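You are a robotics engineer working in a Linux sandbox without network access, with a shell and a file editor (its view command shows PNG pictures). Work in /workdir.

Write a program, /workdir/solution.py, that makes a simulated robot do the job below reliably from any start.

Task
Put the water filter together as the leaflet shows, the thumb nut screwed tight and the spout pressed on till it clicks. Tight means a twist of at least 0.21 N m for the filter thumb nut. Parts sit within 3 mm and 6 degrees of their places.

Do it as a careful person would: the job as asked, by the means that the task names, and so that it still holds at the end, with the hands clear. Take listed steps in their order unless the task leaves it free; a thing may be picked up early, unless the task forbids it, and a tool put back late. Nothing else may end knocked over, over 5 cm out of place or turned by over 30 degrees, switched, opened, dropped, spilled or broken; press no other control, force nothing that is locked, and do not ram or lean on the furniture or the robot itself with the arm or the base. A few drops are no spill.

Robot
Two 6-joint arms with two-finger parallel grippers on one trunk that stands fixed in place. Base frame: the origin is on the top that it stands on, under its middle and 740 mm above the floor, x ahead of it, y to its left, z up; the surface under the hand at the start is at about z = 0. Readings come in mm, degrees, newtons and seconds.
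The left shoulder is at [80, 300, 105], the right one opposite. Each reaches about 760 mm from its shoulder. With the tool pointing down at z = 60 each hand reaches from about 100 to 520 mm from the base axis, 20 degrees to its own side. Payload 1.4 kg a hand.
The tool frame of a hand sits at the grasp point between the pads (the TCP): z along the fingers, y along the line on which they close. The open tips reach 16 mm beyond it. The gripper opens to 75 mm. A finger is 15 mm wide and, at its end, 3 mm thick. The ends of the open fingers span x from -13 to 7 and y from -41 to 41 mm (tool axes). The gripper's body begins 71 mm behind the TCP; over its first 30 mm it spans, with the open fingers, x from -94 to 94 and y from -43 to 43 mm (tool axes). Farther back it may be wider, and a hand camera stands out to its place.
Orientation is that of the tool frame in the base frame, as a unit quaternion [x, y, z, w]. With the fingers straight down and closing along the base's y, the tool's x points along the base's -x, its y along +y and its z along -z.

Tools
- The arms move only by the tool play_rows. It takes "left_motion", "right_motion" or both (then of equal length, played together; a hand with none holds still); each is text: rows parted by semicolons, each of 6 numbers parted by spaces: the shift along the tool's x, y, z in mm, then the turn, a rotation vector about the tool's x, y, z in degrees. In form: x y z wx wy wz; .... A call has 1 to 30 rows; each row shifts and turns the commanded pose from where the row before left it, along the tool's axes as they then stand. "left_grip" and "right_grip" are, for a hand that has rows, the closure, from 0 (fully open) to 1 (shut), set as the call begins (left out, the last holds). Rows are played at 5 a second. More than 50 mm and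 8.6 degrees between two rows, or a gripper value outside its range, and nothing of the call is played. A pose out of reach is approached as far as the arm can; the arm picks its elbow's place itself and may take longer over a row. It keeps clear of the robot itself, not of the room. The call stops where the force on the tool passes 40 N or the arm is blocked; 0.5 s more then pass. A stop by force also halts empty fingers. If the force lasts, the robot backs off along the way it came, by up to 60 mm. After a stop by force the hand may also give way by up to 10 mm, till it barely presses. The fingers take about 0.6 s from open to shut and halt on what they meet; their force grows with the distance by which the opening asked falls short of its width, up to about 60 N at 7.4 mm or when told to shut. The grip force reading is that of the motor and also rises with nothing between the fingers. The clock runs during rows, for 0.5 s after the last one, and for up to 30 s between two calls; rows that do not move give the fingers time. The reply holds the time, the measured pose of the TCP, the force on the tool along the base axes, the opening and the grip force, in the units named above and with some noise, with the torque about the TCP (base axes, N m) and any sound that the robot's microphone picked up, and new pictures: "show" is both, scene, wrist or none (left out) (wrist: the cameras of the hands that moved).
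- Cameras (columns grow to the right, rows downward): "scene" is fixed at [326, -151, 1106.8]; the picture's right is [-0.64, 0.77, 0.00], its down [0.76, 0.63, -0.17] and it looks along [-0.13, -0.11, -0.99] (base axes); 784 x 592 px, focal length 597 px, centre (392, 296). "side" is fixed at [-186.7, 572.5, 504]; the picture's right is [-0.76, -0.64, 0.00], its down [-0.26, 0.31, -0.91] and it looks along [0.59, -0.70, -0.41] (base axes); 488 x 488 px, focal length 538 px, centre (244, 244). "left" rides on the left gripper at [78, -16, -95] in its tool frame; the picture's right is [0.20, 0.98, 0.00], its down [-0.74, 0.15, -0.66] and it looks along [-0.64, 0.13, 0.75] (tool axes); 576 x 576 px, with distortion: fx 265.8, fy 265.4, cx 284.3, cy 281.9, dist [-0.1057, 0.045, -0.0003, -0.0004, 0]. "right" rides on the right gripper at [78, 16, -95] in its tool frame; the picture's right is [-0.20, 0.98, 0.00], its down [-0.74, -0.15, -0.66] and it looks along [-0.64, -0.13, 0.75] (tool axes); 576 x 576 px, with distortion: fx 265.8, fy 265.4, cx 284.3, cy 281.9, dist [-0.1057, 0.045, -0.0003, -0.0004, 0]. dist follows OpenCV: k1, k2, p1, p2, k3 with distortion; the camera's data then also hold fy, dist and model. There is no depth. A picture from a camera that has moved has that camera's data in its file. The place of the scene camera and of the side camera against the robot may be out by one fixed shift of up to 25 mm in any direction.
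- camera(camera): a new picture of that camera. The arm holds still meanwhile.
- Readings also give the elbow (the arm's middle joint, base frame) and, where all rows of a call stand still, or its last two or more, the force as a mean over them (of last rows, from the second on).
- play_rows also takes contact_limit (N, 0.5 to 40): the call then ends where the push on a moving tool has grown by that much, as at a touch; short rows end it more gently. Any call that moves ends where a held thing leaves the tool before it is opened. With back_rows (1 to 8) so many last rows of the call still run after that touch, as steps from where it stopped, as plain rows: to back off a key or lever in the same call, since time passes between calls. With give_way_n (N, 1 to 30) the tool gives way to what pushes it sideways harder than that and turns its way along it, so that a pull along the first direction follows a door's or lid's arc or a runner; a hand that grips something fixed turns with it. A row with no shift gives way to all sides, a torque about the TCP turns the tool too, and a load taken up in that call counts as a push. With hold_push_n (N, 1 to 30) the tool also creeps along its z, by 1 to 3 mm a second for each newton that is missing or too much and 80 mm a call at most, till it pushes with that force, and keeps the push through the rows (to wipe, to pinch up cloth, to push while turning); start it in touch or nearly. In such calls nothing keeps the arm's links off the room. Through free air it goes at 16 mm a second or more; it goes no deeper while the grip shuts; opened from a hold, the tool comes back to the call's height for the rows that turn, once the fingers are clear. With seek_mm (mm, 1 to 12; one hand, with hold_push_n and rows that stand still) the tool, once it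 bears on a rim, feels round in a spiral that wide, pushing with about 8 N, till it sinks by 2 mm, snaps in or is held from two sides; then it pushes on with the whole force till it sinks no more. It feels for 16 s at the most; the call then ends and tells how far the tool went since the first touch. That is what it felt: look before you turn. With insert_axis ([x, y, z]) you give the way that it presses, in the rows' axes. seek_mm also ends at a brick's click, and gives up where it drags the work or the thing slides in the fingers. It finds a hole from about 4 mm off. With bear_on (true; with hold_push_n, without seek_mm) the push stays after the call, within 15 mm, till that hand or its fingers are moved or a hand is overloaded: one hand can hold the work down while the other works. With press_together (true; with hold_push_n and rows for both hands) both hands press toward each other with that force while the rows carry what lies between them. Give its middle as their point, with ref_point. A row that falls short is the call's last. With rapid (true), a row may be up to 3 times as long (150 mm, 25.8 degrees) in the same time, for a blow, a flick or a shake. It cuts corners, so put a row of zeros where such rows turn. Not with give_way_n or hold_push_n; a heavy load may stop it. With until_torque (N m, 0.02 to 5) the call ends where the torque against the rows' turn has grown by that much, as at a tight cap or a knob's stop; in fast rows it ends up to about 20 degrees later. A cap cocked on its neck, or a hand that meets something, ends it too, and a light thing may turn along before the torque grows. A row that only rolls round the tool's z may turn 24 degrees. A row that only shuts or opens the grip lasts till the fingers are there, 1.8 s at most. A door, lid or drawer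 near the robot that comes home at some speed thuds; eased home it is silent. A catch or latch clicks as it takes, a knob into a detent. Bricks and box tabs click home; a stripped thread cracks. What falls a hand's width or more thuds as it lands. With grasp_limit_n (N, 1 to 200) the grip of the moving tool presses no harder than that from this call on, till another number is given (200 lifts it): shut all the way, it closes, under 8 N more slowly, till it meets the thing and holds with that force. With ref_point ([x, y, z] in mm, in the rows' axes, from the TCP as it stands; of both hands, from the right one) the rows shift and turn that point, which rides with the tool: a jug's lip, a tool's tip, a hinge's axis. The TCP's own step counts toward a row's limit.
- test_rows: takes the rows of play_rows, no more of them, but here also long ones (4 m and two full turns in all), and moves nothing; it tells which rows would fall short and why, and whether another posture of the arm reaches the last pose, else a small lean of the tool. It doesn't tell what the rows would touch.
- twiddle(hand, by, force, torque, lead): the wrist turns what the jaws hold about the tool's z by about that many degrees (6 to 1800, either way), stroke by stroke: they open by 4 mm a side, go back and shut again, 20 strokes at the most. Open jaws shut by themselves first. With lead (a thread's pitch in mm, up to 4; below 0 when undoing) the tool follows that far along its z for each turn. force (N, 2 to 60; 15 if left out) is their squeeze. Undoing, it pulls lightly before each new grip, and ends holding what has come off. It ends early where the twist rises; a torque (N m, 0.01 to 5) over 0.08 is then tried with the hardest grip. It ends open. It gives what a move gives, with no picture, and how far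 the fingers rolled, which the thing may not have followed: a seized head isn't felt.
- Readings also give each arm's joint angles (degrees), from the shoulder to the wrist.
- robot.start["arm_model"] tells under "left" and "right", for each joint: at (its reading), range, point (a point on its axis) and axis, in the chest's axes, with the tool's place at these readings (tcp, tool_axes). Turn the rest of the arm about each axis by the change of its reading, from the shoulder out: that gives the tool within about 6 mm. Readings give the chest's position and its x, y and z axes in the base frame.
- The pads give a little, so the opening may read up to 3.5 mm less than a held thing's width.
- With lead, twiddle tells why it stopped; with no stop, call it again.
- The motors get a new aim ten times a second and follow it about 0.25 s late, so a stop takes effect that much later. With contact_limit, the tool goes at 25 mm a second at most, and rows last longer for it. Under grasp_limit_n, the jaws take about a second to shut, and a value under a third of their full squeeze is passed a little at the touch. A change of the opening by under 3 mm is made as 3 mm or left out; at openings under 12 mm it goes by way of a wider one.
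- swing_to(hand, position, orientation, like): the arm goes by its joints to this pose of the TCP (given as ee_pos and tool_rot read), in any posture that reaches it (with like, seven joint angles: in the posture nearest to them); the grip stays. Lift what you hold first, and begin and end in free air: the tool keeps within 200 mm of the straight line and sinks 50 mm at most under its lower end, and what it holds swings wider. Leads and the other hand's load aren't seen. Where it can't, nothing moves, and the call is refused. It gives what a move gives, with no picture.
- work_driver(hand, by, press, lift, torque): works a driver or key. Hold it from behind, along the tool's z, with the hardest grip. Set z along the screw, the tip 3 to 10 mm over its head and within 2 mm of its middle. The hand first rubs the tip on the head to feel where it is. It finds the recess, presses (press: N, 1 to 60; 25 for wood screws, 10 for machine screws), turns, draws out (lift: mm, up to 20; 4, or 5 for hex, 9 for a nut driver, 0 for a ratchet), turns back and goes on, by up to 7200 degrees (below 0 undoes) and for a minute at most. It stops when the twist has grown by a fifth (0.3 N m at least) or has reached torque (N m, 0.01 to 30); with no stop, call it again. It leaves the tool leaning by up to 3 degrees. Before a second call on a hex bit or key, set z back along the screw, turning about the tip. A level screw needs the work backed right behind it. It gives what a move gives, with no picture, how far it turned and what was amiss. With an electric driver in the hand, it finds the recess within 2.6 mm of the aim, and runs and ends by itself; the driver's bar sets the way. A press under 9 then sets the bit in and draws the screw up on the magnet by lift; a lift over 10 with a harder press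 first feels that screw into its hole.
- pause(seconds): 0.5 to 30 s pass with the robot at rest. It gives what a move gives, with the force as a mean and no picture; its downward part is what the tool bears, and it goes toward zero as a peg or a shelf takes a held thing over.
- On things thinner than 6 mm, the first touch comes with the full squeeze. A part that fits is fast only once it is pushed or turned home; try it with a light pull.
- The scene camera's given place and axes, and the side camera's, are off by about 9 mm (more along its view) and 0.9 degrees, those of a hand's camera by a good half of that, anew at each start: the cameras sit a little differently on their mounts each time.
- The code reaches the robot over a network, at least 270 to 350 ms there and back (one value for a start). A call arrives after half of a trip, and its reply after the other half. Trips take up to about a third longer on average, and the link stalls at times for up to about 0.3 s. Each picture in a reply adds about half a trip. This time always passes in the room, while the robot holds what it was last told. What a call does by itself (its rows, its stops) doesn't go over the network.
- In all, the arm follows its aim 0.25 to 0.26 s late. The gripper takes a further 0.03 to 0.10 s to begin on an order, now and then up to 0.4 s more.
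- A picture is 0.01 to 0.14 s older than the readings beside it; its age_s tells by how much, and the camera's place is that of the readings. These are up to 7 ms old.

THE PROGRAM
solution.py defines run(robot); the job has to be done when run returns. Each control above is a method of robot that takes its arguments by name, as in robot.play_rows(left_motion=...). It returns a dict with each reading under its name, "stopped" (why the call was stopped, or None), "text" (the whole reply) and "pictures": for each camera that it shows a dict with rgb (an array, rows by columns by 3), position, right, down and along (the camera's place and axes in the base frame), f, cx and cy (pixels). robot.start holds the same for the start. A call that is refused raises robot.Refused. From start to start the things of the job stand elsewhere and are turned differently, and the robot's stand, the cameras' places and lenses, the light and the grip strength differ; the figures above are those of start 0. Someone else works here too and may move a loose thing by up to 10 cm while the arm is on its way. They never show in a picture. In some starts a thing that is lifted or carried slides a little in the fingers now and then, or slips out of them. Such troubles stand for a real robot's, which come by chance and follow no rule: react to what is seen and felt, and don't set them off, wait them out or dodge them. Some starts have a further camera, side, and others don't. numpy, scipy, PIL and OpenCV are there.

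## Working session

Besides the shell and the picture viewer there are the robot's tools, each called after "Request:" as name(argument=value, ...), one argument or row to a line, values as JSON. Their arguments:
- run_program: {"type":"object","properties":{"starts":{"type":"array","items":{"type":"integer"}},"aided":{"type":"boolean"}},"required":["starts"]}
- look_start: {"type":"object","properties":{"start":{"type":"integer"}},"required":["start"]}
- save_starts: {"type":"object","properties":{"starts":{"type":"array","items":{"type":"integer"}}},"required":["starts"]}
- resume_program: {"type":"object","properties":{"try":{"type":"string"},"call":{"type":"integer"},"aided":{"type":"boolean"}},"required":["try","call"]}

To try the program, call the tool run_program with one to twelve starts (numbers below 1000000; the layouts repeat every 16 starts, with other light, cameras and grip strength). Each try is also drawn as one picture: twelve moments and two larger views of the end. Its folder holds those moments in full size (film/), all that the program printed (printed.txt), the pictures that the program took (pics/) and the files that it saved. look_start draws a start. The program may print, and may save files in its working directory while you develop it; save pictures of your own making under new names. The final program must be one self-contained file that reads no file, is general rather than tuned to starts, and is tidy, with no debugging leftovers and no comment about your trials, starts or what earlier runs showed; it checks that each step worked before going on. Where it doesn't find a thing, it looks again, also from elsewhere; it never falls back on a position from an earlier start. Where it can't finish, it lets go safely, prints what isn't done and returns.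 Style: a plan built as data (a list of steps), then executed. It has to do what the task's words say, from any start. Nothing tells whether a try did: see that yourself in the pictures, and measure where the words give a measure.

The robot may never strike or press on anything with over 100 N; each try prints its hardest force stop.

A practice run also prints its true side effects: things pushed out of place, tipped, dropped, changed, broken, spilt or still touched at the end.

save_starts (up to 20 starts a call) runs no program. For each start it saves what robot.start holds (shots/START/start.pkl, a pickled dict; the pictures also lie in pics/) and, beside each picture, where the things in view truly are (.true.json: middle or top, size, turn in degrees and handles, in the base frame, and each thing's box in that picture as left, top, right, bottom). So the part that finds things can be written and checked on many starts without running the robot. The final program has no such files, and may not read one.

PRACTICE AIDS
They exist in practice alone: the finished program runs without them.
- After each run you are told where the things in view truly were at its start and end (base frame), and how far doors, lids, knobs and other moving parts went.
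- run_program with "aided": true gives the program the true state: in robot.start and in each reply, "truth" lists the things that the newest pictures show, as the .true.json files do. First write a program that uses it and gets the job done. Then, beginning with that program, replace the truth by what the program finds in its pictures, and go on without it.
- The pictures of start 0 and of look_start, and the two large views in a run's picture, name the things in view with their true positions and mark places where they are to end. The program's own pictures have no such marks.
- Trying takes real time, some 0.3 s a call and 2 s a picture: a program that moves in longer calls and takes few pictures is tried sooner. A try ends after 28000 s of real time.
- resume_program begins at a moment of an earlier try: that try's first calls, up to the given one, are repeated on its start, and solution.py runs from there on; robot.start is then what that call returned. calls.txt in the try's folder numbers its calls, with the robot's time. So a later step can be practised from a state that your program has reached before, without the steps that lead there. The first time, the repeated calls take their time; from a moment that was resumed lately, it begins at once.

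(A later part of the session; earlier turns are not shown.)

View /workdir/v/a.png

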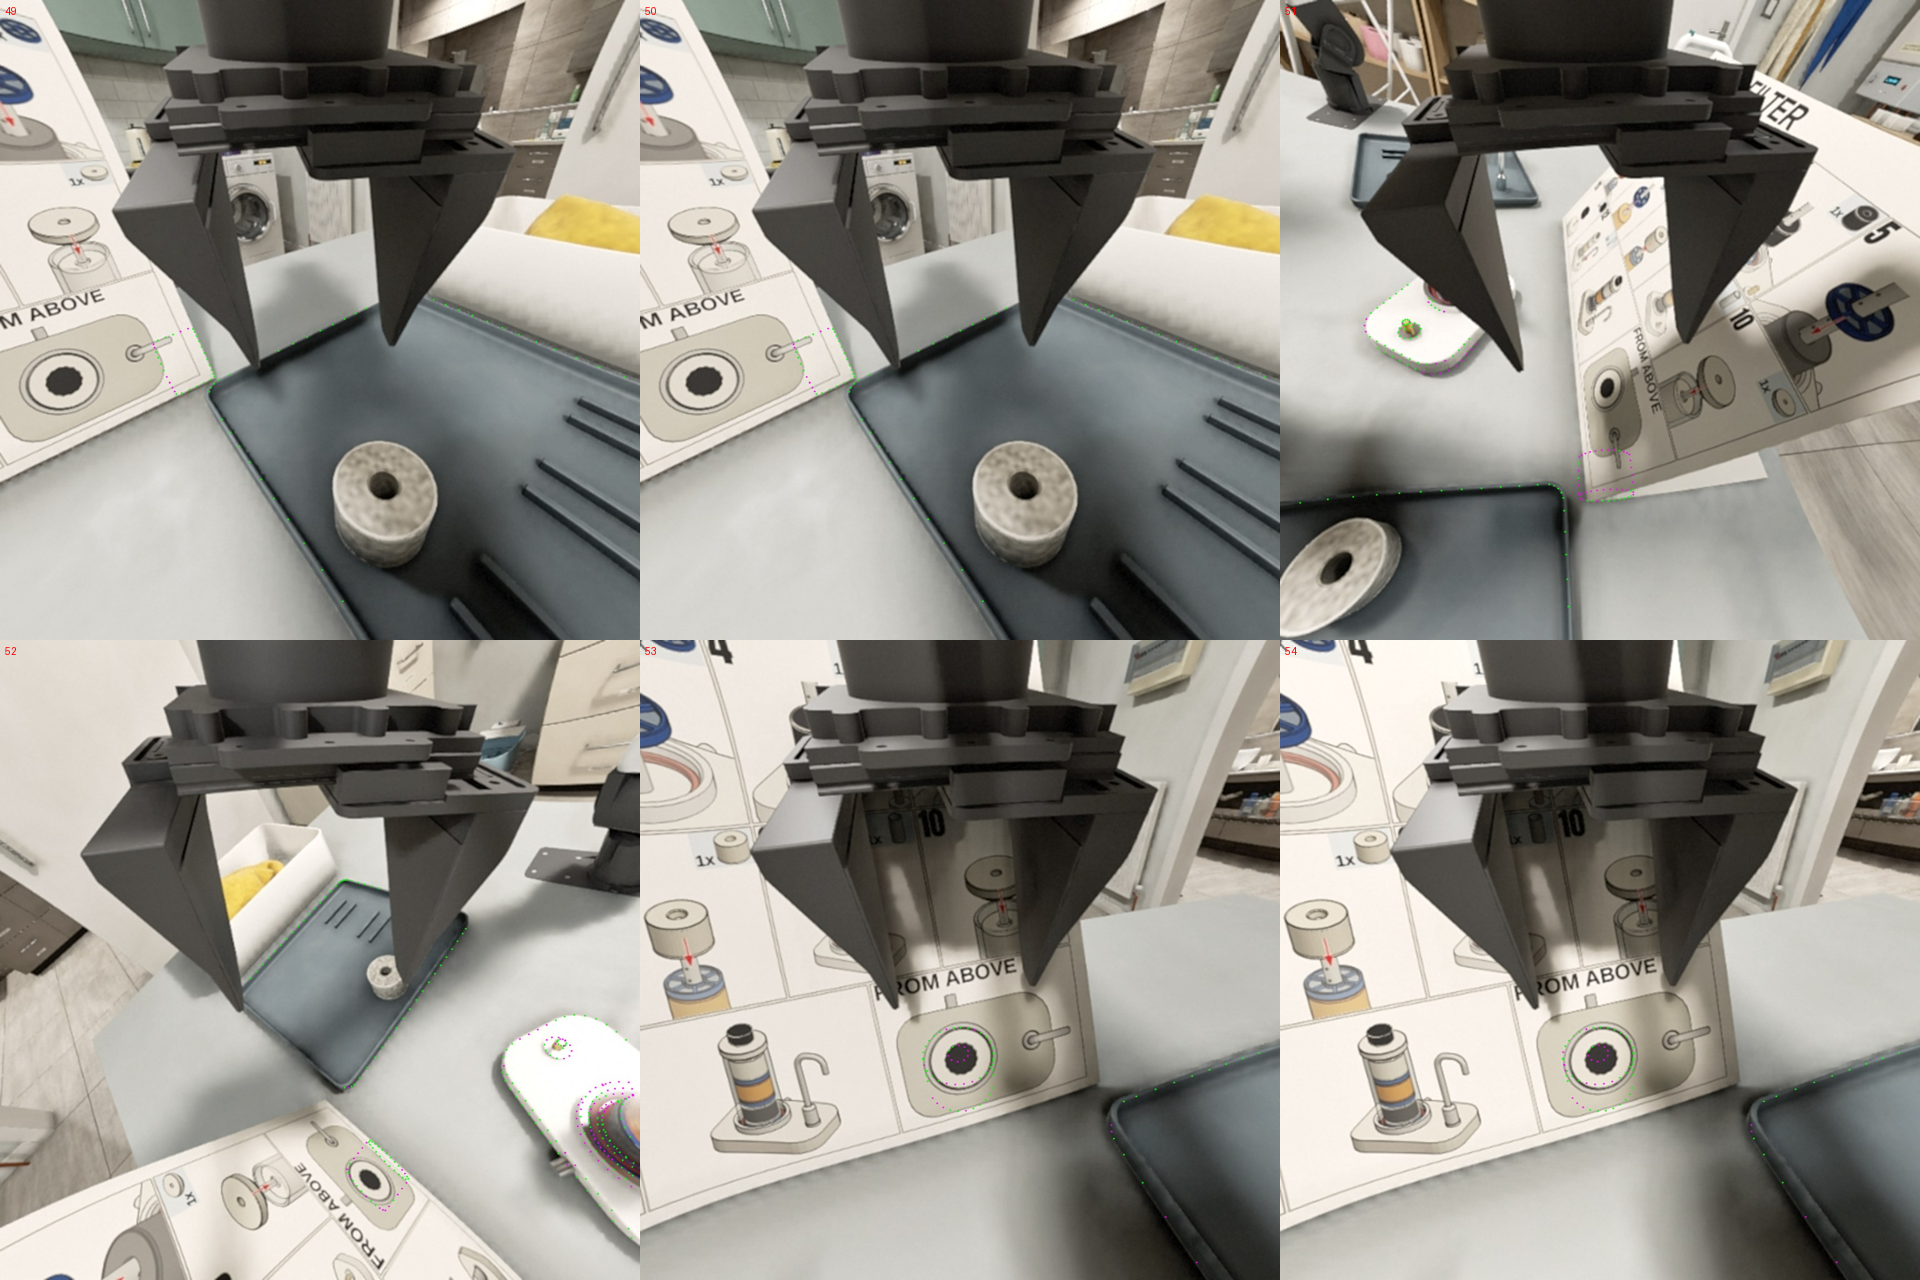

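```bash
cd /workdir && wc -l src/*.py && cat src/g_cell.py
```

```text
   151 src/a_geom.py
    63 src/b_belief.py
   120 src/c_view.py
   210 src/d_shapes.py
   234 src/e_sight.py
   233 src/f_arm.py
   334 src/g_cell.py
   709 src/h_job.py
    48 src/i_plan.py
  2102 total
# ---------------------------------------------------------------- the work place

TABLE = np.array([[80.0, -800.0], [540.0, 750.0]])
ON_RIBS = ("ring", "disc")
ON_TABLE = ("tray", "base")
PARKING = {"left": 26.0, "right": -70.0}


def thing_balls(thing):
    """A thing as small balls just under its skin, in its holder's axes."""
    points = [[x, 0.0, z] + (outer - 2.0) * heading(a) for x, _, outer, low, high in thing.shape.tubes + thing.shape.hull
              for z in np.linspace(low + 2.0, high - 2.0, int((high - low) / 25.0) + 2) for a in np.arange(0.0, 360.0, 700.0 / outer)]
    return np.c_[thing.local(np.array(points)), np.full(len(points), 2.0)]


def room_to(thing, points):
    """How far each point is from a thing."""
    local = thing.pose.inverse()(points)
    if thing.kind == "tray":
        out = np.max(np.abs(local[:, :2]) - [111.0, 131.0], 1)
        rim = np.hypot(np.maximum(np.abs(out) - 4.0, 0.0), np.maximum(local[:, 2] - 19.0, 0.0))
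        return np.where(out < 0.0, np.minimum(rim, local[:, 2] - TRAY_FLOOR), rim)
    if thing.kind == "ribs":
        return np.linalg.norm(np.maximum(np.abs(np.abs(local) - [9.0, 0.0, 0.0]) - [1.5, 28.0, RIBS], 0.0), axis=1)
    x, _, outer, low, high = np.array(thing.shape.tubes + thing.shape.hull).T[:, :, None]
    out, up = np.hypot(local[:, 0] - x, local[:, 1]) - outer, np.maximum(local[:, 2] - high, low - local[:, 2])
    return np.min(np.hypot(np.maximum(out, 0.0), np.maximum(up, 0.0)) + np.minimum(np.maximum(out, up), 0.0), 0)


def self_room(q, balls):
    """How far the hand's balls are from the arm's own foot and upper arm."""
    elbow, _, tool = Kinematics.chain(q)
    points, room = tool(balls[:, :3]), np.inf
    for start, end, radius in ((-105.0 * EZ, np.zeros(3), 58.0), (20.0 * heading(q[0]), elbow, 50.0)):
        share = np.clip((points - start) @ (end - start) / np.sum((end - start) ** 2), 0.0, 1.0)
        apart = np.linalg.norm(points - start - np.outer(share, end - start), axis=1)
        room = min(room, np.min(apart - balls[:, 3]) - radius)
    return room


class Cell:
    """The robot and the things around it: looking, and getting about without touching."""

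    WANTED = (("tray", "tray", "base"),
              ("ring", "disc", "disc", "disc", "carbon cartridge", "resin cartridge", "mineral cartridge", "lid", "nut"),
              ("sleeve",), ("spout",))

    def __init__(self, robot):
        self.robot, self.belief = robot, Belief()
        self.arms = [Arm(robot, self.belief, name) for name in ("left", "right")]
        self.arms[0].other, self.arms[1].other = self.arms[::-1]
        self.scene = Frame(self.belief, told_pose(robot.start["pictures"]["scene"]), [18.0, 18.0, 20.0, 0.8, 0.8, 0.8])
        self.resting = {arm.name: arm.balls(self.roost(arm, PARKING[arm.name])) for arm in self.arms}
        self.things = []
        self.unseen = [Thing(self.belief, kind, Pose(), np.zeros(6)) for kind in sum(self.WANTED, ())]

    def all(self, kind):
        return [thing for thing in self.things if thing.kind == kind]

    # -- looking

    def picture(self, arm):
        """A new view from a hand's camera, with the hand itself left out."""
        arm.send([arm.command], show="wrist")
        view = View(arm.reply["pictures"].pop(arm.name), arm.camera)
        if arm.gap > OPEN - 1.0 and arm.finger_looks < 4:
            absorb(self.belief, view, [arm.fingers], [])
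            arm.finger_looks += arm.fingers.found
        for block in hand_blocks(arm.gap):
            view.block(arm.camera.local.inverse()(block))
        view.in_front = arm.held if arm.gap > 28.0 else None
        arm.glare += 0.3 * (view.glare() - arm.glare)
        return view

    def look(self, arm):
        """Bring all that a hand's camera shows up to date."""
        view = self.picture(arm)
        self.belief.loosen(arm.slots[:6], np.full(6, 0.02))
        things = [thing for thing in self.things if thing.kind != "ribs"]
        loose = [thing for thing in things if not thing.parent]
        for thing in loose:
            thing.loosen(lying(0.15, 0.05 * thing.shape.turned, 0.6 if thing.kind == "spout" else 0.03))
        absorb(self.belief, view, things, self.things)
        for thing in loose:
            riders = [other for other in self.things if other.parent is thing and other.shown > 0.25]
            thing.found |= 2 * sum(other.found for other in riders) > len(riders)
            if thing.found:
                self.confirm(thing)
            elif thing.shown > 0.6 or sum(other.shown for other in riders) > 1.2:
                thing.doubt()
        self.gather(view)
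        return view

    def overview(self):
        """Search the scene camera's picture, with the arms left out."""
        view = View(self.robot.camera(camera="scene")["pictures"]["scene"], self.scene)
        cube = np.mgrid[-1:2:2, -1:2:2, -1:2:2].reshape(3, -1).T
        for arm in self.arms:
            joints = arm.foot.pose(arm.linkage()[0][[0, 2, 3]])
            for a, b in zip(joints, [*joints[1:], arm.pose.origin]):
                view.block(self.scene.pose.inverse()(np.vstack([a + 35.0 * cube, b + 35.0 * cube])))
        self.gather(view)
        return view

    def confirm(self, thing):
        """Note that a close look has shown a thing; a ring or disc is first seen on two ribs that run along its tray."""
        if thing.kind in ON_RIBS and not thing.confirmed and thing.pose.origin[2] > RIBS - 2.0:
            self.things.append(Thing(self.belief, "ribs", Pose(None, at_height(thing.pose.origin, 0.0)), np.zeros(6)))
        for ribs in self.all("ribs"):
            ribs.local.axes = min(self.all("tray"), key=lambda tray: np.linalg.norm(tray.pose.origin - ribs.pose.origin)).pose.axes
        thing.confirmed, thing.doubted, thing.home, thing.stray = True, False, thing.pose.origin, 150.0

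    # -- searching

    def on_tray(self, points, margin=0.0):
        return np.any([np.all(np.abs(tray.pose.inverse()(points)[..., :2]) < np.array([108.0, 128.0]) - margin, -1)
                       for tray in self.all("tray")] or [np.zeros(points.shape[:-1], bool)], 0)

    def places(self, thing, points):
        """The places over these points of the table at which a thing could stand."""
        laid_out = not thing.confirmed and thing.kind not in ON_TABLE
        free = self.on_tray(points, 8.0) if laid_out else np.ones(len(points), bool)
        floor = RIBS if laid_out and thing.kind in ON_RIBS else TRAY_FLOOR
        z = np.where(self.on_tray(points) & (thing.kind not in ON_TABLE), floor, 0.0)
        for other in self.things:
            apart = np.linalg.norm((points - other.pose.origin)[:, :2], axis=1)
            rival = other is not thing and (other.kind == "tray") == (thing.kind == "tray")
            if other.kind == "ribs" and thing.kind not in ON_TABLE:
                z[apart < 12.0] = RIBS
            elif rival and not other.parent and not other.doubted:
                free &= apart > 0.85 * (other.shape.radius + thing.shape.radius)
        return (points * [1.0, 1.0, 0.0] + np.outer(z, EZ))[free]

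    def traces(self, thing, view):
        """Good sightings of a thing; the clear sleeve and the shiny spout take several close views."""
        views, least = [view], 0.42
        if thing.kind == "tray":
            least = 0.36 if view.camera is self.scene else 0.55
        if thing.kind in FAINT:
            if view.camera is self.scene:
                return []
            views = thing.clues = (thing.clues + [view])[-3:]
            least = {"sleeve": (0.52, 0.42, 0.4), "spout": (1.0, 0.42, 0.37)}[thing.kind][len(views) - 1]
        known = [other for other in self.things if other.standing() and not other.doubted and thing.kind not in ON_TABLE]
        low, high = thing.home + [[-thing.stray], [thing.stray]] if thing.confirmed else TABLE
        stacked = thing.kind == "base" and any(other.parent is thing for other in self.things)
        shape = SHAPES["plate"] if stacked else thing.shape
        views, rest = [unexplained(each, known) for each in views], partial(self.places, thing)
        upright = sightings(views, shape, UPRIGHT, low, high, rest)
        found, thing.hints = [(score, pose) for score, pose in upright if score > least], thing.hints + upright[:1]
        if thing.confirmed and view.camera is not self.scene and len(thing.clues) != 1:
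            found += [(score - 0.08, pose) for posture in shape.postures
                      for score, pose in sightings(views[-1:], shape, posture, low, high, rest) if score > 0.44]
        return found

    def gather(self, view):
        """Search a view for what has not been seen yet or is no longer where it was; the clearest first."""
        for kinds in self.WANTED:
            sought = [thing for thing in self.unseen + [thing for thing in self.things if thing.doubted] if thing.kind in kinds]
            offers = [(score, thing, pose) for thing in sought for score, pose in self.traces(thing, view)]
            for score, thing, pose in sorted(offers, key=lambda offer: -offer[0] - 0.05 * offer[1].doubted):
                if thing in sought and len(self.places(thing, pose.origin[None])):
                    sought.remove(thing)
                    self.adopt(view, thing, pose)
                    note("spotted", thing.kind, "%.2f" % score, thing.pose.origin, "%.0f" % bearing(thing.pose.axes[:, 0]))

    def adopt(self, view, thing, pose):
        """Take a thing to be where a search has shown it. A lying nut's ends look alike: it points as it last did."""
        if thing.kind == "nut" and pose.axes[:, 2] @ thing.pointing < 0.0:
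            pose = pose * Pose(turn(EX, 180.0), 21.5 * EZ)
        thing.fallen = pose.toppled() or thing.fallen and thing.kind in ON_RIBS
        thing.put(pose, lying(60.0, 20.0 * thing.shape.turned))
        if thing.fallen:
            thing.loosen([0.0, 0.0, 3.0, 5.0, 5.0, 5.0], thing.middle())
        if thing in self.unseen:
            self.unseen.remove(thing)
            self.things.append(thing)
        self.belief.cover, _ = refine(self.belief, view, [thing], self.things, self.belief.cover,
                                      np.zeros(len(self.belief.cover)), (1.3, 1.0, 0.8))
        pixel = np.linalg.norm(view.eye.origin - pose.origin) / view.focal[0]
        thing.loosen(pixel * (lying(3.5, 0.8) if thing.kind == "tray" else lying(0.4, 0.3 * thing.shape.turned)))
        thing.doubted, thing.clues = False, []

    def lookouts(self, thing):
        """Take one view after another in which a thing may show: where it was or seemed to be, then all round."""
        holder = next((arm for arm in self.arms if arm.held), None)

        def tour(centres, swings):
            for centre in centres:
                for swing in swings:
                    yield self.inspect(at_height(centre, 20.0), swing, holder)
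                yield self.overview()

        def from_afar():
            for arm, out in product([holder] if holder else self.arms[::-1], (-40.0, -10.0, 20.0)):
                self.perch(arm, out * arm.side)
                yield self.overview()
                yield self.look(arm)

        if thing.confirmed:
            yield from tour([thing.home], (0.0, 60.0, -60.0))
            yield from tour([thing.home + 0.8 * thing.stray * heading(a) for a in range(0, 360, 60)], (0.0,))
        elif thing.kind in ON_TABLE:
            yield from from_afar()
        yield from tour([pose.origin for _, pose in sorted(thing.hints, key=lambda hint: -hint[0])[:1]], (45.0, -45.0, 0.0))
        yield from tour([tray.pose([x, y, 0.0]) for tray in self.all("tray") for x in (-50.0, 50.0) for y in (-60.0, 60.0)], (40.0, -40.0))
        yield from from_afar()

    def hunt(self, thing):
        """Look from here and there till a thing is found."""
        views = self.lookouts(thing)
        while thing in self.unseen or thing.doubted:
            if next(views, "none left") == "none left":
                raise Trouble("the %s is nowhere to be seen" % thing.kind)

    # -- getting about

    def clearance(self, arm, pose, gap=None, skip=()):
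        """The least distance of the hand, and of what it holds, from the table, the things and the other arm.

        Far behind the tips the hand's place is less sure, so its first millimetres from a part count for little.
        The same goes for the room to the right of the trays, where household things may stand.
        A held thing is taken to have slid down in the fingers by a fifth of its height.
        """
        balls = hand_balls(arm.gap if gap is None else gap, arm.side)
        if arm.held and arm.held not in skip:
            balls = np.vstack([balls, thing_balls(arm.held) - np.r_[0.2 * arm.held.shape.height * pose.axes[2], 0.0]])
        points, berth = pose(balls[:, :3]), np.clip(0.1 * (TIPS[2] - balls[:, 2]), 0.0, 7.0)
        room = np.minimum(points[:, 2], np.linalg.norm(points[:, :2], axis=1) - 55.0)
        for thing in self.things:
            if thing.standing() and thing not in skip:
                apart = room_to(thing, points)
                unsure = np.clip(0.92 * (apart - balls[:, 3]), 0.0, berth) * (thing.kind not in ON_TABLE)
                room = np.minimum(room, apart - unsure)
        beyond = min((tray.pose.origin[1] for tray in self.all("tray")), default=TABLE[0, 1]) - 143.0
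        apart = np.maximum(points[:, 1] - beyond, points[:, 2] - 92.0)
        room = np.minimum(room, apart - np.clip(0.97 * (apart - balls[:, 3]), 0.0, 16.0))
        others = self.resting[arm.other.name]
        room = np.minimum(room, np.min(np.linalg.norm(points[:, None] - others[:, :3], axis=2) - others[:, 3], 1) - 45.0)
        return np.min(room - balls[:, 3])

    def ease(self, arm, pose):
        """Degrees to the nearest joint stop; less where the wrist's axes line up, or near the trunk or the arm."""
        q = arm.aim(pose)
        return min(Kinematics.margin(q), 78.0 - abs(q[4]), 91.0 + arm.side * q[0], self_room(q, hand_balls(OPEN, arm.side)[::2]) / 2.0)

    def raised(self, arm, pose, z):
        """The pose lifted to a height, leaning outward as far as the wrist needs there."""
        across = heading(bearing(pose.origin - arm.stand) - 90.0)
        poses = [Pose(turn(across, lean) @ pose.axes, at_height(pose.origin, max(z, pose.origin[2]))) for lean in range(0, 60, 2)]
        return max(poses, key=lambda each: min(Kinematics.margin(arm.aim(each)), 3.5))

    def lifts(self, arm, end):
        """(cost, pose) for an end of a route and for ever higher poses over it; to tilt a held thing costs most."""
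        poses = [self.raised(arm, end, z) for z in np.arange(end.origin[2] + 15.0, 330.0, 20.0)]
        rates = [0.1, 5.0 if arm.held else 0.5]
        return [(0.0, end)] + [(np.linalg.norm(pose.minus(end).reshape(2, 3), axis=1) @ rates, pose)
                               for pose in poses if Kinematics.margin(arm.aim(pose)) > -3.0]

    def route(self, arm, goal):
        """Joint angles that take the hand up, across and down to a pose; only near the ends may the room be tight."""
        start, best, balls = arm.pose, (np.inf, None), hand_balls(OPEN, arm.side)[::2]
        ends = [(end.origin, self.clearance(arm, end) - 1.5) for end in (start, goal)]

        @cache
        def lack(*q):
            pose = arm.reached(np.array(q))
            needed = min(22.0, *(room + 0.3 * np.linalg.norm((pose.origin - origin)[:2]) for origin, room in ends))
            return max(needed - min(self.clearance(arm, pose), self_room(np.array(q), balls) + 15.0), 0.0)

        options = [(a + b, first, last) for (a, first), (b, last) in product(self.lifts(arm, start), self.lifts(arm, goal))]
        for cost, first, last in sorted(options, key=lambda option: option[0]):
            if cost > best[0] - 4.0:
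                break
            a, b = arm.aim(first), arm.aim(last)
            count = int(max(np.abs(b - a).max() / 5.5, np.linalg.norm(last.origin - first.origin) / 32.0)) + 2
            up = arm.line(start, first, 25.0)[:-2] if first is not start else []
            across = [a + (b - a) * share for share in np.sin(np.linspace(0, np.pi / 2, count + 3)[1:]) ** 2]
            down = arm.line(last, goal, 25.0) if last is not goal else []
            checks = up + down + list(np.linspace(a, b, 2 * count))
            if all(cost + lack(*q) ** 2 < best[0] for q in checks):
                best = cost + max(lack(*q) for q in checks) ** 2, up + across + down
        return best[1]

    def travel(self, arm, goal, **options):
        """Take the hand to a pose in free air, with the other arm out of the way."""
        if self.ease(arm, goal) < -3.0:
            raise Mishap("the %s arm does not reach far enough" % arm.name)
        self.park(arm.other)
        arm.follow(self.route(arm, goal), **options)

    def rise(self, arm, z=225.0):
        """Straight up out of whatever stands around the hand."""
        start = arm.pose
        if start.origin[2] < z - 5.0:
            count = int((z - start.origin[2]) / 16.0) + 2
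            arm.follow([arm.aim(self.raised(arm, start, each)) for each in np.linspace(start.origin[2], z, count)[1:]])

    def roost(self, arm, out):
        return Pose(attitude(out, 28.0), at_height(arm.stand + 200.0 * heading(out), 250.0))

    def perch(self, arm, out):
        self.travel(arm, self.roost(arm, out))

    def park(self, arm):
        if not arm.parked:
            arm.follow(self.route(arm, self.roost(arm, PARKING[arm.name])))
            arm.parked = True

    def vantage(self, arm, point, swing):
        """A pose from which the hand's camera looks down at a point, about `swing` off the way out from its arm."""
        choices, outward = [], bearing(point - arm.stand)
        for lean, roll, aside in product(np.arange(6.0, 52.0, 8.0), np.arange(-110.0, 111.0, 20.0), np.arange(-80.0, 81.0, 20.0)):
            axes = attitude(outward + aside, lean) @ turn(EZ, roll)
            eye = Pose(axes) * arm.camera.local
            for tilt, height in product((28.0, 18.0), (230.0, 185.0)):
                ray = eye.axes @ turn(EX, tilt) @ EZ
                pose = Pose(axes, point - eye.origin - ray * (point[2] - height - eye.origin[2]) / ray[2])
                twisted = abs(wrap(bearing(pose.origin - arm.stand) - outward - aside))
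                choices.append((6.0 * ray[2] - tilt / 15.0 - height / 60.0 + abs(wrap(bearing(ray) - outward - swing)) / 20.0 + twisted / 40.0, pose))
        return next((pose for _, pose in sorted(choices, key=lambda choice: choice[0])
                     if self.ease(arm, pose) > 4.0 and self.clearance(arm, pose) > 20.0), None)

    def inspect(self, point, swing=0.0, arm=None):
        """Look down at a point with a given hand, unless it is empty and dazzled, or else with the one that suits best."""
        arms = sorted(self.arms, key=lambda each: abs(np.linalg.norm(point - each.stand) - 400.0))
        if arm:
            arms = [arm] if arm.held else sorted((arm, arm.other), key=Arm.dazzled)
        for arm in arms:
            pose = self.vantage(arm, point, swing)
            if pose:
                self.travel(arm, pose)
                return self.look(arm)
        return None
```

```bash
cd /workdir && cat src/c_view.py src/d_shapes.py && cat t67.py
```

```text
# ---------------------------------------------------------------- pictures

TONES = np.array([[0.3, 0.5, 0.2], [0.8, -0.8, 0.0], [0.35, 0.35, -0.7]], np.float32)


def told_pose(picture):
    u, _, v = np.linalg.svd(np.array([picture["right"], picture["down"], picture["along"]], float).T)
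    return Pose(u @ v, picture["position"])


def sample(image, pixels):
    """Values of an image at an array of (column, row) pairs with two leading axes."""
    return cv2.remap(image, pixels.astype(np.float32), None, cv2.INTER_LINEAR, borderMode=cv2.BORDER_REPLICATE)


def ramp(value, low, high):
    return np.clip((value - low) / (high - low), 0.0, 1.0)


class View:
    """A picture with its lens, prepared for measuring edges and colours."""

    def __init__(self, picture, camera):
        self.rgb, self.camera, self.eye = np.asarray(picture["rgb"]), camera, camera.pose
        self.focal = np.array([picture["f"], picture.get("fy", picture["f"])], float)
        self.centre = np.array([picture["cx"], picture["cy"]], float) - 0.5
        self.radial = np.array(picture.get("dist", [0.0, 0.0])[:2], float)
        self.smooth = cv2.GaussianBlur(self.rgb.astype(np.float32), (0, 0), 0.7)
        self.tones = cv2.transform(np.sqrt(self.smooth + 8.0) * 16.0, TONES)
        self.open = np.pad(np.ones(np.array(self.rgb.shape[:2]) - 8, np.float32), 4)
        self.burnt = cv2.erode(np.float32(self.smooth.min(2) > 246.0), np.ones((3, 3), np.uint8))
        self.maps, self.in_front = {}, None

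    def project(self, points):
        """Pixels of points given in the camera's axes."""
        flat = points[..., :2] / np.maximum(points[..., 2:], 1.0)
        r2 = np.minimum(flat[..., :1] ** 2 + flat[..., 1:] ** 2, 4.0)
        return flat * (1 + self.radial[0] * r2 + self.radial[1] * r2 ** 2) * self.focal + self.centre

    def shows(self, points):
        """Which points of the room lie in the picture; for a hand's camera only the near ones count."""
        seen = self.eye.inverse()(points)
        pixels = self.project(seen)
        return ((seen[:, 2] > 40.0) & (np.linalg.norm(seen, axis=1) < (610.0 if self.camera.parent else np.inf))
                & np.all((pixels > 0.0) & (pixels < self.open.shape[::-1]), 1))

    def brightness(self, points):
        """The typical brightness at some points of the room."""
        return np.median(sample(self.smooth, self.project(self.eye.inverse()(points))[None]))

    def glare(self):
        """The share of the picture that is burnt out to plain white."""
        return np.average(self.burnt, weights=self.open)

    def trace(self, points, halves):
        """Pixels, half lengths (as vectors) and normals of edge pieces given in the camera's axes."""
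        pixels = self.project(points)
        along = (self.project(points + 0.1 * halves) - pixels) * 10.0
        return pixels, along, along[..., ::-1] * [1.0, -1.0] / (np.linalg.norm(along, axis=-1, keepdims=True) + 1e-9)

    def block(self, points):
        """Leave out of all measuring what lies behind the hull of these points (camera's axes)."""
        hull = cv2.convexHull(np.clip(self.project(points), -3000, 3000).astype(np.int32))
        cv2.fillConvexPoly(self.open, hull, 0.0)
        cv2.polylines(self.open, [hull], True, 0.0, 6)

    def nearest_edges(self, pixels, along, normals, spread, gains):
        """For each piece, the offset of the likeliest edge along its normal and a weight for it."""
        reach = np.ceil(2.5 * spread + 2.0)
        offsets = np.arange(-reach, reach + 0.01, 0.5)
        line = pixels[:, None] + offsets[:, None] * normals[:, None]
        profile = sum(sample(self.smooth, line + k * along[:, None]) for k in np.linspace(-0.8, 0.8, 5)) / 5.0 + 8.0
        profile = (5.3 * profile ** 1.5 / profile.mean(1, keepdims=True)) @ TONES.T * gains
        strength = np.linalg.norm(profile[:, 2:] - profile[:, :-2], axis=-1)
        before, here, after = strength[:, :-2], strength[:, 1:-1], strength[:, 2:]
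        peak = (here > before) & (here >= after)
        place = offsets[2:-2] + 0.25 * (before - after) / np.minimum(before - 2 * here + after, -1e-6) * peak
        clear = np.maximum(here ** 2 - 2.0 * sample(self.slopes(gains)[1], pixels[:, None]), 0.0)
        odds = peak * clear / (clear + 16.0) * (1 + here / 30.0) * np.exp(-0.5 * (place / spread) ** 2)
        pick = np.arange(len(pixels)), np.argmax(odds, 1)
        return place[pick], odds[pick] / (odds.sum(1) + 0.15)

    def slopes(self, gains):
        """Maps of the edges' doubled direction, and of the grain: the energy of slopes that follow no edge."""
        if gains not in self.maps:
            smooth = cv2.GaussianBlur(self.tones, (0, 0), 0.5) * np.float32(gains)
            dx, dy = (cv2.Sobel(smooth, cv2.CV_32F, *d, scale=0.125) for d in ((1, 0), (0, 1)))
            tensor = np.dstack([np.sum(dx * dx - dy * dy, -1), np.sum(2 * dx * dy, -1), np.sum(dx * dx + dy * dy, -1)])
            a, b, energy = cv2.split(cv2.GaussianBlur(tensor, (0, 0), 3.0))
            grain = cv2.erode(energy - np.hypot(a, b), np.ones((9, 9), np.uint8))
            self.maps[gains] = tensor[..., :2] * (self.open / (tensor[..., 2] + 12.0))[..., None], grain
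        return self.maps[gains]

    def edge_support(self, pixels, normals, blur, gains):
        """Up to 1 for each piece: how clearly an edge with that normal runs through it."""
        if (gains, blur) not in self.maps:
            self.maps[gains, blur] = cv2.GaussianBlur(self.slopes(gains)[0], (0, 0), blur) * np.hypot(1.0, blur / 2.0)
        field = sample(self.maps[gains, blur], pixels)
        nx, ny = normals[..., 0], normals[..., 1]
        return np.clip(field[..., 0] * (nx * nx - ny * ny) + field[..., 1] * 2 * nx * ny, -0.1, 1.0)

    def colours(self):
        """For each colour name, a map of how well the pixels answer to it."""
        if "colours" not in self.maps:
            pixels = self.smooth[::6, ::6].reshape(-1, 3)
            light = pixels.mean(1)
            plain = (np.ptp(pixels, axis=1) < 0.25 * light) & (light > np.median(light))
            grey = np.median(pixels[plain], axis=0) if plain.any() else np.full(3, 170.0)
            hue, rich, value = cv2.split(cv2.cvtColor((self.smooth + 5.0) / grey.astype(np.float32), cv2.COLOR_RGB2HSV))
            dull = ramp(rich, 0.6, 0.4)
            self.maps["colours"] = {
                "red": ramp(np.abs(wrap(hue)), 22, 12) * ramp(rich, 0.25, 0.45),
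                "orange": ramp(np.abs(hue - 30), 20, 13) * ramp(rich, 0.3, 0.5),
                "blue": ramp(np.abs(hue - 218), 30, 18) * ramp(rich, 0.3, 0.5),
                "white": ramp(value, 0.8, 1.1) * ramp(rich, 0.3, 0.2),
                "black": ramp(value, 0.55, 0.3) * dull,
                "slate": ramp(value, 0.9, 0.7) * ramp(value, 0.1, 0.2) * dull * ramp(np.abs(hue - 205), 70, 45)}
        return self.maps["colours"]


# ---------------------------------------------------------------- shapes

class Shape:
    """Edges of a thing as short pieces, and the upright tubes that it fills.

    A piece with a radius is the outline of a round bar. An edge shows where one of its two
    faces is turned to the camera; a soft edge only where the other one is turned away.
    `gains` weigh the steps in brightness, red to green and yellow to blue at its edges,
    `fuzz` is the error of their place in pixels, and `least` the share of them that has to match.
    """

    def __init__(self, height, radius, turns=None, gains=(1.0, 1.0, 1.0), fuzz=0.5, least=0.55):
        self.height, self.radius, self.gains, self.fuzz, self.least = height, radius, gains, fuzz, least
        self.turns, self.turned = turns, turns is not None
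        self.pieces = np.zeros((0, 14))
        self.tubes = []
        self.hull = []
        self.coats = []
        self.postures = []

    def curve(self, points, radius=0.0, faces=None):
        points = np.asarray(points, float)
        half = np.diff(points, axis=0) / 2.0
        outward = np.cross(half, EZ) / np.linalg.norm(half, axis=1, keepdims=True)
        normals = {"up": EZ + 0 * half, "down": -EZ + 0 * half, "out": outward, "in": -outward, "any": 0 * half}
        first, second, *soft = (faces or "any any").split()
        for signed in (radius, -radius) if radius else (0.0,):
            rows = np.c_[points[:-1] + half, half, np.full(len(half), signed), normals[first], normals[second], np.full(len(half), len(soft))]
            self.pieces = np.vstack([self.pieces, rows])
        return self

    def circle(self, radius, z, faces=None, x=0.0, bar=0.0, density=1.3):
        count = int(np.clip(radius * density, 10, 40))
        return self.curve([heading(a) * radius / np.cos(np.pi / count) + [x, 0.0, z]
                           for a in np.linspace(0.0, 360.0, count + 1)], bar, faces)

    def bar(self, radius, low, high, x=0.0, step=6.0):
        count = max(int((high - low) / step + 0.5), 1)
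        return self.curve([[x, 0.0, z] for z in np.linspace(low, high, count + 1)], radius)

    def solid(self, radius, low, high, x=0.0, bore=0.0):
        self.tubes.append((x, bore, radius, low, high))
        return self

    def post(self, radius, low, high, x=0.0, bore=0.0, foot="out down", chamfer=0.0):
        self.bar(radius, low, high, x).circle(radius - chamfer, high, "up out", x)
        if foot:
            self.circle(radius - chamfer, low, foot, x)
        if bore:
            self.circle(bore, high, "up up", x)
        return self.solid(radius, low, high, x, bore)

    def oblong(self, length, width, corner, z, faces, x=0.0, step=8.0):
        """A rectangle with round corners."""
        points = []
        for k, (sx, sy) in enumerate([(1, 1), (-1, 1), (-1, -1), (1, -1)]):
            centre = np.array([x + sx * (length / 2 - corner), sy * (width / 2 - corner), z])
            points += [centre + corner * heading(90 * k + a) for a in np.linspace(0, 90, 6)]
            side = (width if k % 2 else length) - 2 * corner
            shares = np.linspace(0, side, int(side / step) + 1)[1:-1]
            points += list(points[-1] + np.outer(shares, heading(90 * k + 180)))
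        return self.curve(points + points[:1], 0.0, faces)

    def paint(self, colour, radii, z, x=0.0, count=8):
        """Points on circles at which the thing has this colour."""
        self.coats.append((colour, np.array([heading(a + 20.0 * r) * r + [x, 0.0, z] for r in radii
                                             for a in np.arange(count) * 360.0 / count])))
        return self

    def bulk(self, radius, low, high, x=0.0):
        """Room that the hand has to keep out of, though it hides nothing."""
        self.hull.append((x, 0.0, radius, low, high))
        return self

    def topples(self, height, tilt=90.0, spins=(0.0,)):
        """It may also lie on its side, with the middle of its axis at this height."""
        self.postures = [Pose(turn(EY, tilt) @ turn(EZ, spin), height * EZ) * Pose(None, -self.height / 2.0 * EZ) for spin in spins]
        return self

    def facing(self, eye):
        """Edge points and whether they show, for an eye given in the shape's own axes."""
        middle, half, radius = self.pieces[:, :3], self.pieces[:, 3:6], self.pieces[:, 6:7]
        sight = eye - middle
        sight = sight / np.linalg.norm(sight, axis=-1, keepdims=True)
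        across = np.cross(half, sight)
        breadth = np.linalg.norm(across, axis=-1, keepdims=True)
        away, toward = np.sort([np.sum(sight * self.pieces[:, k:k + 3], -1) for k in (7, 10)], axis=0)
        turned = (toward > 0.08) & ((away < 0.05) | (self.pieces[:, 13] == 0.0))
        plain = ~self.pieces[:, 7:].any(1)
        slanted = breadth[..., 0] > 0.25 * np.linalg.norm(half, axis=1)
        return middle + radius * across / (breadth + 1e-9), (plain | turned) & slanted

    def hides(self, eye, points, slack):
        """Which of the points, given in the shape's own axes, lie behind its tubes."""
        hidden = np.zeros(len(points), bool)
        ray = eye - points
        ray[:, 2] += 1e-9
        for x, inner, outer, low, high in self.tubes:
            ends = np.sort((np.array([[low - slack], [high + slack]]) - points[:, 2]) / ray[:, 2], axis=0)
            ends = np.clip(ends, 0.0, 1.0)
            flat = points[:, :2] - [x, 0.0]
            nearest = np.clip(-np.sum(flat * ray[:, :2], 1) / np.sum(ray[:, :2] ** 2, 1), *ends)
            reach = [np.linalg.norm(flat + t[:, None] * ray[:, :2], axis=1) for t in (*ends, nearest)]
            hidden |= (ends[1] > ends[0]) & (reach[2] < outer + slack) & (np.maximum(*reach[:2]) > inner - slack)
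        return hidden


def tray_shape():
    shape = Shape(18.0, 110.0, (180.0, 7.5), (0.5, 0.5, 0.5))
    shape.oblong(225.4, 265.9, 13.0, 17.6, "in in", step=14.0).oblong(223.2, 265.5, 13.0, 0.7, "out out", step=14.0)
    return shape.paint("slate", (35, 70, 100), TRAY_FLOOR, count=12)


def cartridge(colour, radius, bore):
    return Shape(30.0, 22.0).post(radius, 0.2, 29.8, bore=bore).paint(colour, (11, 17), 30.0).topples(radius)


def disc_shape():
    shape = Shape(7.0, 22.0, gains=(0.3, 1.0, 2.0)).bar(22.1, 1.0, 6.0).solid(22.0, 0.6, 6.85, bore=6.5)
    shape.circle(22.0, 6.85, "up out soft", density=2.0).circle(21.85, 0.6, "out down", density=2.0)
    return shape.paint("blue", (8, 20), 7.0)


def sleeve_shape():
    shape = Shape(116.0, 28.0, gains=(2.5, 2.5, 2.5), fuzz=1.3, least=0.46).bar(28.0, 0.0, 115.0)
    return shape.circle(27.8, 115.3).circle(27.9, 0.0, "out out").bulk(28.0, 0.0, 116.0).topples(28.0)


def plate_shape():
    """The base without its rod."""
    shape = Shape(164.0, 70.0, (360.0, 15.0))
    shape.oblong(149.2, 99.4, 26.0, 20.1, "up out", 19.5).oblong(148.0, 98.8, 26.0, 0.2, "out out", 19.5)
    shape.post(35.0, 22.0, 31.9, bore=30.4, foot="out out")
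    shape.post(3.1, 27.0, 38.7, NIPPLE, foot=None).circle(9.9, 25.5, "up up", NIPPLE)
    shape.paint("white", (41,), 22.0).paint("white", (17,), 22.0, NIPPLE)
    return shape.bulk(55.0, 0.0, 22.0).bulk(55.0, 0.0, 22.0, 42.0)


def base_shape():
    shape = plate_shape().bar(5.9, 28.0, 131.0).circle(5.8, 131.0, "up out soft").solid(5.9, 28.0, 131.0)
    return shape.bar(3.9, 137.0, 162.0).circle(3.9, 134.6, "out out").circle(3.0, 164.0, "up out").solid(3.9, 131.0, 163.5)


def spout_shape():
    shape = Shape(120.0, 14.0, (360.0, 30.0)).bar(8.8, 0.0, 24.0).solid(8.8, 0.0, 24.0)
    shape.circle(8.7, 0.2, "out down", density=3.2).circle(8.8, 24.2, "up out", density=2.3)
    shape.bar(3.7, 30.0, 96.0, step=11.0).solid(3.7, 24.0, 102.0)
    shape.bar(3.7, 88.0, 96.0, 40.4).circle(3.7, 87.5, "out down", 40.4).solid(3.7, 87.5, 102.0, 40.4)
    arch = np.array([[20.2 - 20.2 * np.cos(a), 0.0, 96.0 + 20.2 * np.sin(a)] for a in np.linspace(0, np.pi, 11)])
    for x, _, z in arch[2:-2]:
        shape.solid(3.2, z - 2.5, z + 2.5, x)
    shape.curve(arch, 3.7).bulk(4.0, 108.0, 119.0, 11.0).bulk(4.0, 108.0, 119.0, 29.0)
    return shape.topples(6.9, 93.0, (90.0, -90.0))


def finger_shape(gap, side):
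    """The outlines of both fingers as the hand's own camera sees them."""
    lines = [(-1, (-4.3, 0.4, 17.9), (-55.6, -2.6, -39.0), 20), (-1, (4.9, -7.3, -9.3), (4.8, -3.1, 13.9), 6),
             (-1, (5.1, -25.1, -53.2), (5.2, -8.7, -14.4), 16), (-1, (4.8, -25.4, -60.4), (4.9, -25.3, -54.4), 4),
             (1, (-49.7, 2.1, -33.4), (-7.6, -0.5, 13.1), 18), (1, (-4.5, 0.0, 15.5), (3.4, 0.1, 15.8), 3),
             (1, (5.2, 2.9, 13.5), (5.3, 6.9, -9.8), 8), (1, (5.6, 8.3, -14.7), (5.6, 22.1, -47.4), 14),
             (1, (4.6, 23.6, -50.1), (4.3, 23.9, -62.7), 6)]
    shape = Shape(0.0, 0.0)
    for finger, start, end, count in lines:
        shape.curve((np.linspace(start, end, count + 1) + [0.0, finger * gap / 2, 0.0]) * [1, side, 1])
    return shape


def hand_blocks(gap):
    """The hand as a few convex blocks, in the tool's axes."""
    tip = np.array([[-5, 0, 17], [5, 0, 17], [5, 3.5, 17], [-5, 3.5, 17], [6, 9, -12], [-60, 0, -42], [6, 0, -72]])
    root = np.array([[6, 9, -12], [6, 26, -53], [6, 27, -72], [-60, 0, -42], [-60, 25, -72], [-75, 0, -72], [6, 0, -72]])
    body = np.array([[x, y, z] for x in (-94, 0) for y in (-60, -30, 0, 30, 60) for z in (-62, -110)], float)
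    return [(block + [0, gap / 2, 0]) * [1, finger, 1] for block in (tip, root) for finger in (-1, 1)] + [body]


def hand_balls(gap, side):
    """The hand as balls (x, y, z, radius) in the tool's axes."""
    finger = np.array([[2, 1.5, 14, 2], [-3, 1.5, 14, 2], [2, 2.5, 5, 3], [-10, 2.5, 6, 3],
                       [1, 3.5, -8, 4], [-21, 3.5, -8, 4], [-1, 7, -24, 7], [-18, 7, -24, 7],
                       [-33, 7, -24, 7], [-4, 11, -42, 10], [-26, 11, -42, 10], [-48, 11, -42, 10],
                       [-6, 14, -58, 12], [-34, 14, -58, 12], [-62, 14, -58, 12], [-82, 10, -62, 11]])
    body = [[x, y, -75.0, 13.0] for x in np.linspace(-82, -6, 6) for y in np.linspace(-33, 33, 5)]
    wrist = [[-44, 0, -125, 45], [-44, 0, -170, 45]]
    camera = [[25, 5 * -side, -125, 14], [55, 10 * -side, -115, 14], [84, 16 * -side, -103, 19]]
    return np.vstack([(finger + [0, gap / 2, 0, 0]) * [1, f, 1, 1] for f in (-1, 1)] + [body, wrist, camera])


OPEN = 75.0
TIPS = np.array([-2.0, 0.0, 11.0])
NIPPLE = 72.0
FAINT = ("sleeve", "spout")
TRAY_FLOOR, RIBS = 6.0, 13.0
SHAPES = {
    "tray": tray_shape(),
    "ribs": Shape(RIBS, 0.0).curve([[9, -28, RIBS], [9, 28, RIBS]]).curve([[-9, -28, RIBS], [-9, 28, RIBS]]),
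    "base": base_shape(),
    "plate": plate_shape(),
    "ring": Shape(4.0, 28.0).circle(25.7, 2.2, bar=2.3).paint("red", (26,), 3.0, count=16).bulk(28.0, 0.0, 4.0),
    "disc": disc_shape(),
    "carbon cartridge": cartridge("black", 22.1, 7.1),
    "resin cartridge": cartridge("orange", 22.2, 7.0),
    "mineral cartridge": cartridge("white", 22.3, 6.4),
    "sleeve": sleeve_shape(),
    "lid": Shape(16.0, 29.5).post(29.7, 6.4, 15.1, bore=4.35, chamfer=0.3).paint("white", (12, 25), 16.0),
    "nut": Shape(20.0, 16.0, least=0.48).post(15.85, 3.65, 17.9, chamfer=0.5).paint("black", (7, 12), 18.0).topples(15.85),
    "spout": spout_shape(),
}


import glob,re,pickle,sys
src=''.join(open(f).read() for f in sorted(glob.glob('/workdir/src/*.py')))
exec(src)
def note(*a): pass
np.set_printoptions(suppress=True,linewidth=200,precision=2)
def nut_views(pat='0[45]*'):
    for f in sorted(glob.glob('/workdir/runs/%s/log.txt'%pat)):
        on=False;held=False;ids=[]
        for l in open(f):
            if l.startswith('== step'): on=l.startswith('== step 10')
            if not on: continue
            if l.strip().startswith('gap'): held=True
            if l.strip().startswith('look') and held: ids.append(int(l.split()[1]))
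            if l.strip().startswith('seat'): held=False; ids=ids[:-1]; break
        if ids: yield f[:-8],ids
def load_view(d,k):
    pic,R,o,op,things,_=pickle.load(open('%s/v%03d.pkl'%(d,k),'rb'))
    b=Belief();root=Frame(b,Pose(),np.zeros(6));cam=Frame(b,Pose(R,o),np.zeros(6),root)
    v=View(pic,cam);v.open=np.float32(op)
    nut=[Pose(a,p) for kind,a,p,_ in things if kind=='nut'][0]
    return b,v,nut
if __name__=='__main__':
    tiles=[]
    for d,ids in list(nut_views('05[12]*'))[:24]:
        b,v,p=load_view(d,ids[1]);t=Thing(b,'nut',p,np.zeros(6));v.in_front=t
        l=Outline(v,t,[t]);o,w=v.nearest_edges(l.pixels,l.along,l.normals,.8,t.shape.gains)
        c=l.pixels.mean(0).astype(int);im=(255*(v.rgb[c[1]-40:c[1]+40,c[0]-40:c[0]+40]/255)**.45).astype(np.uint8)
        im=cv2.resize(im,None,fx=4,fy=4,interpolation=cv2.INTER_CUBIC)
        for q,oo,ww in zip(l.pixels,o,w):
            cv2.circle(im,tuple(((q-c+40+.375)*4).astype(int)),2,(0,255,0) if abs(oo)<.96 and ww>.5 else (255,0,0) if abs(oo)>=.96 and ww>.3 else (0,128,255),-1)
        tiles.append(im)
    cv2.imwrite('v/a.png',np.vstack([np.hstack(tiles[i:i+6]) for i in range(0,24,6)])[...,::-1])
```

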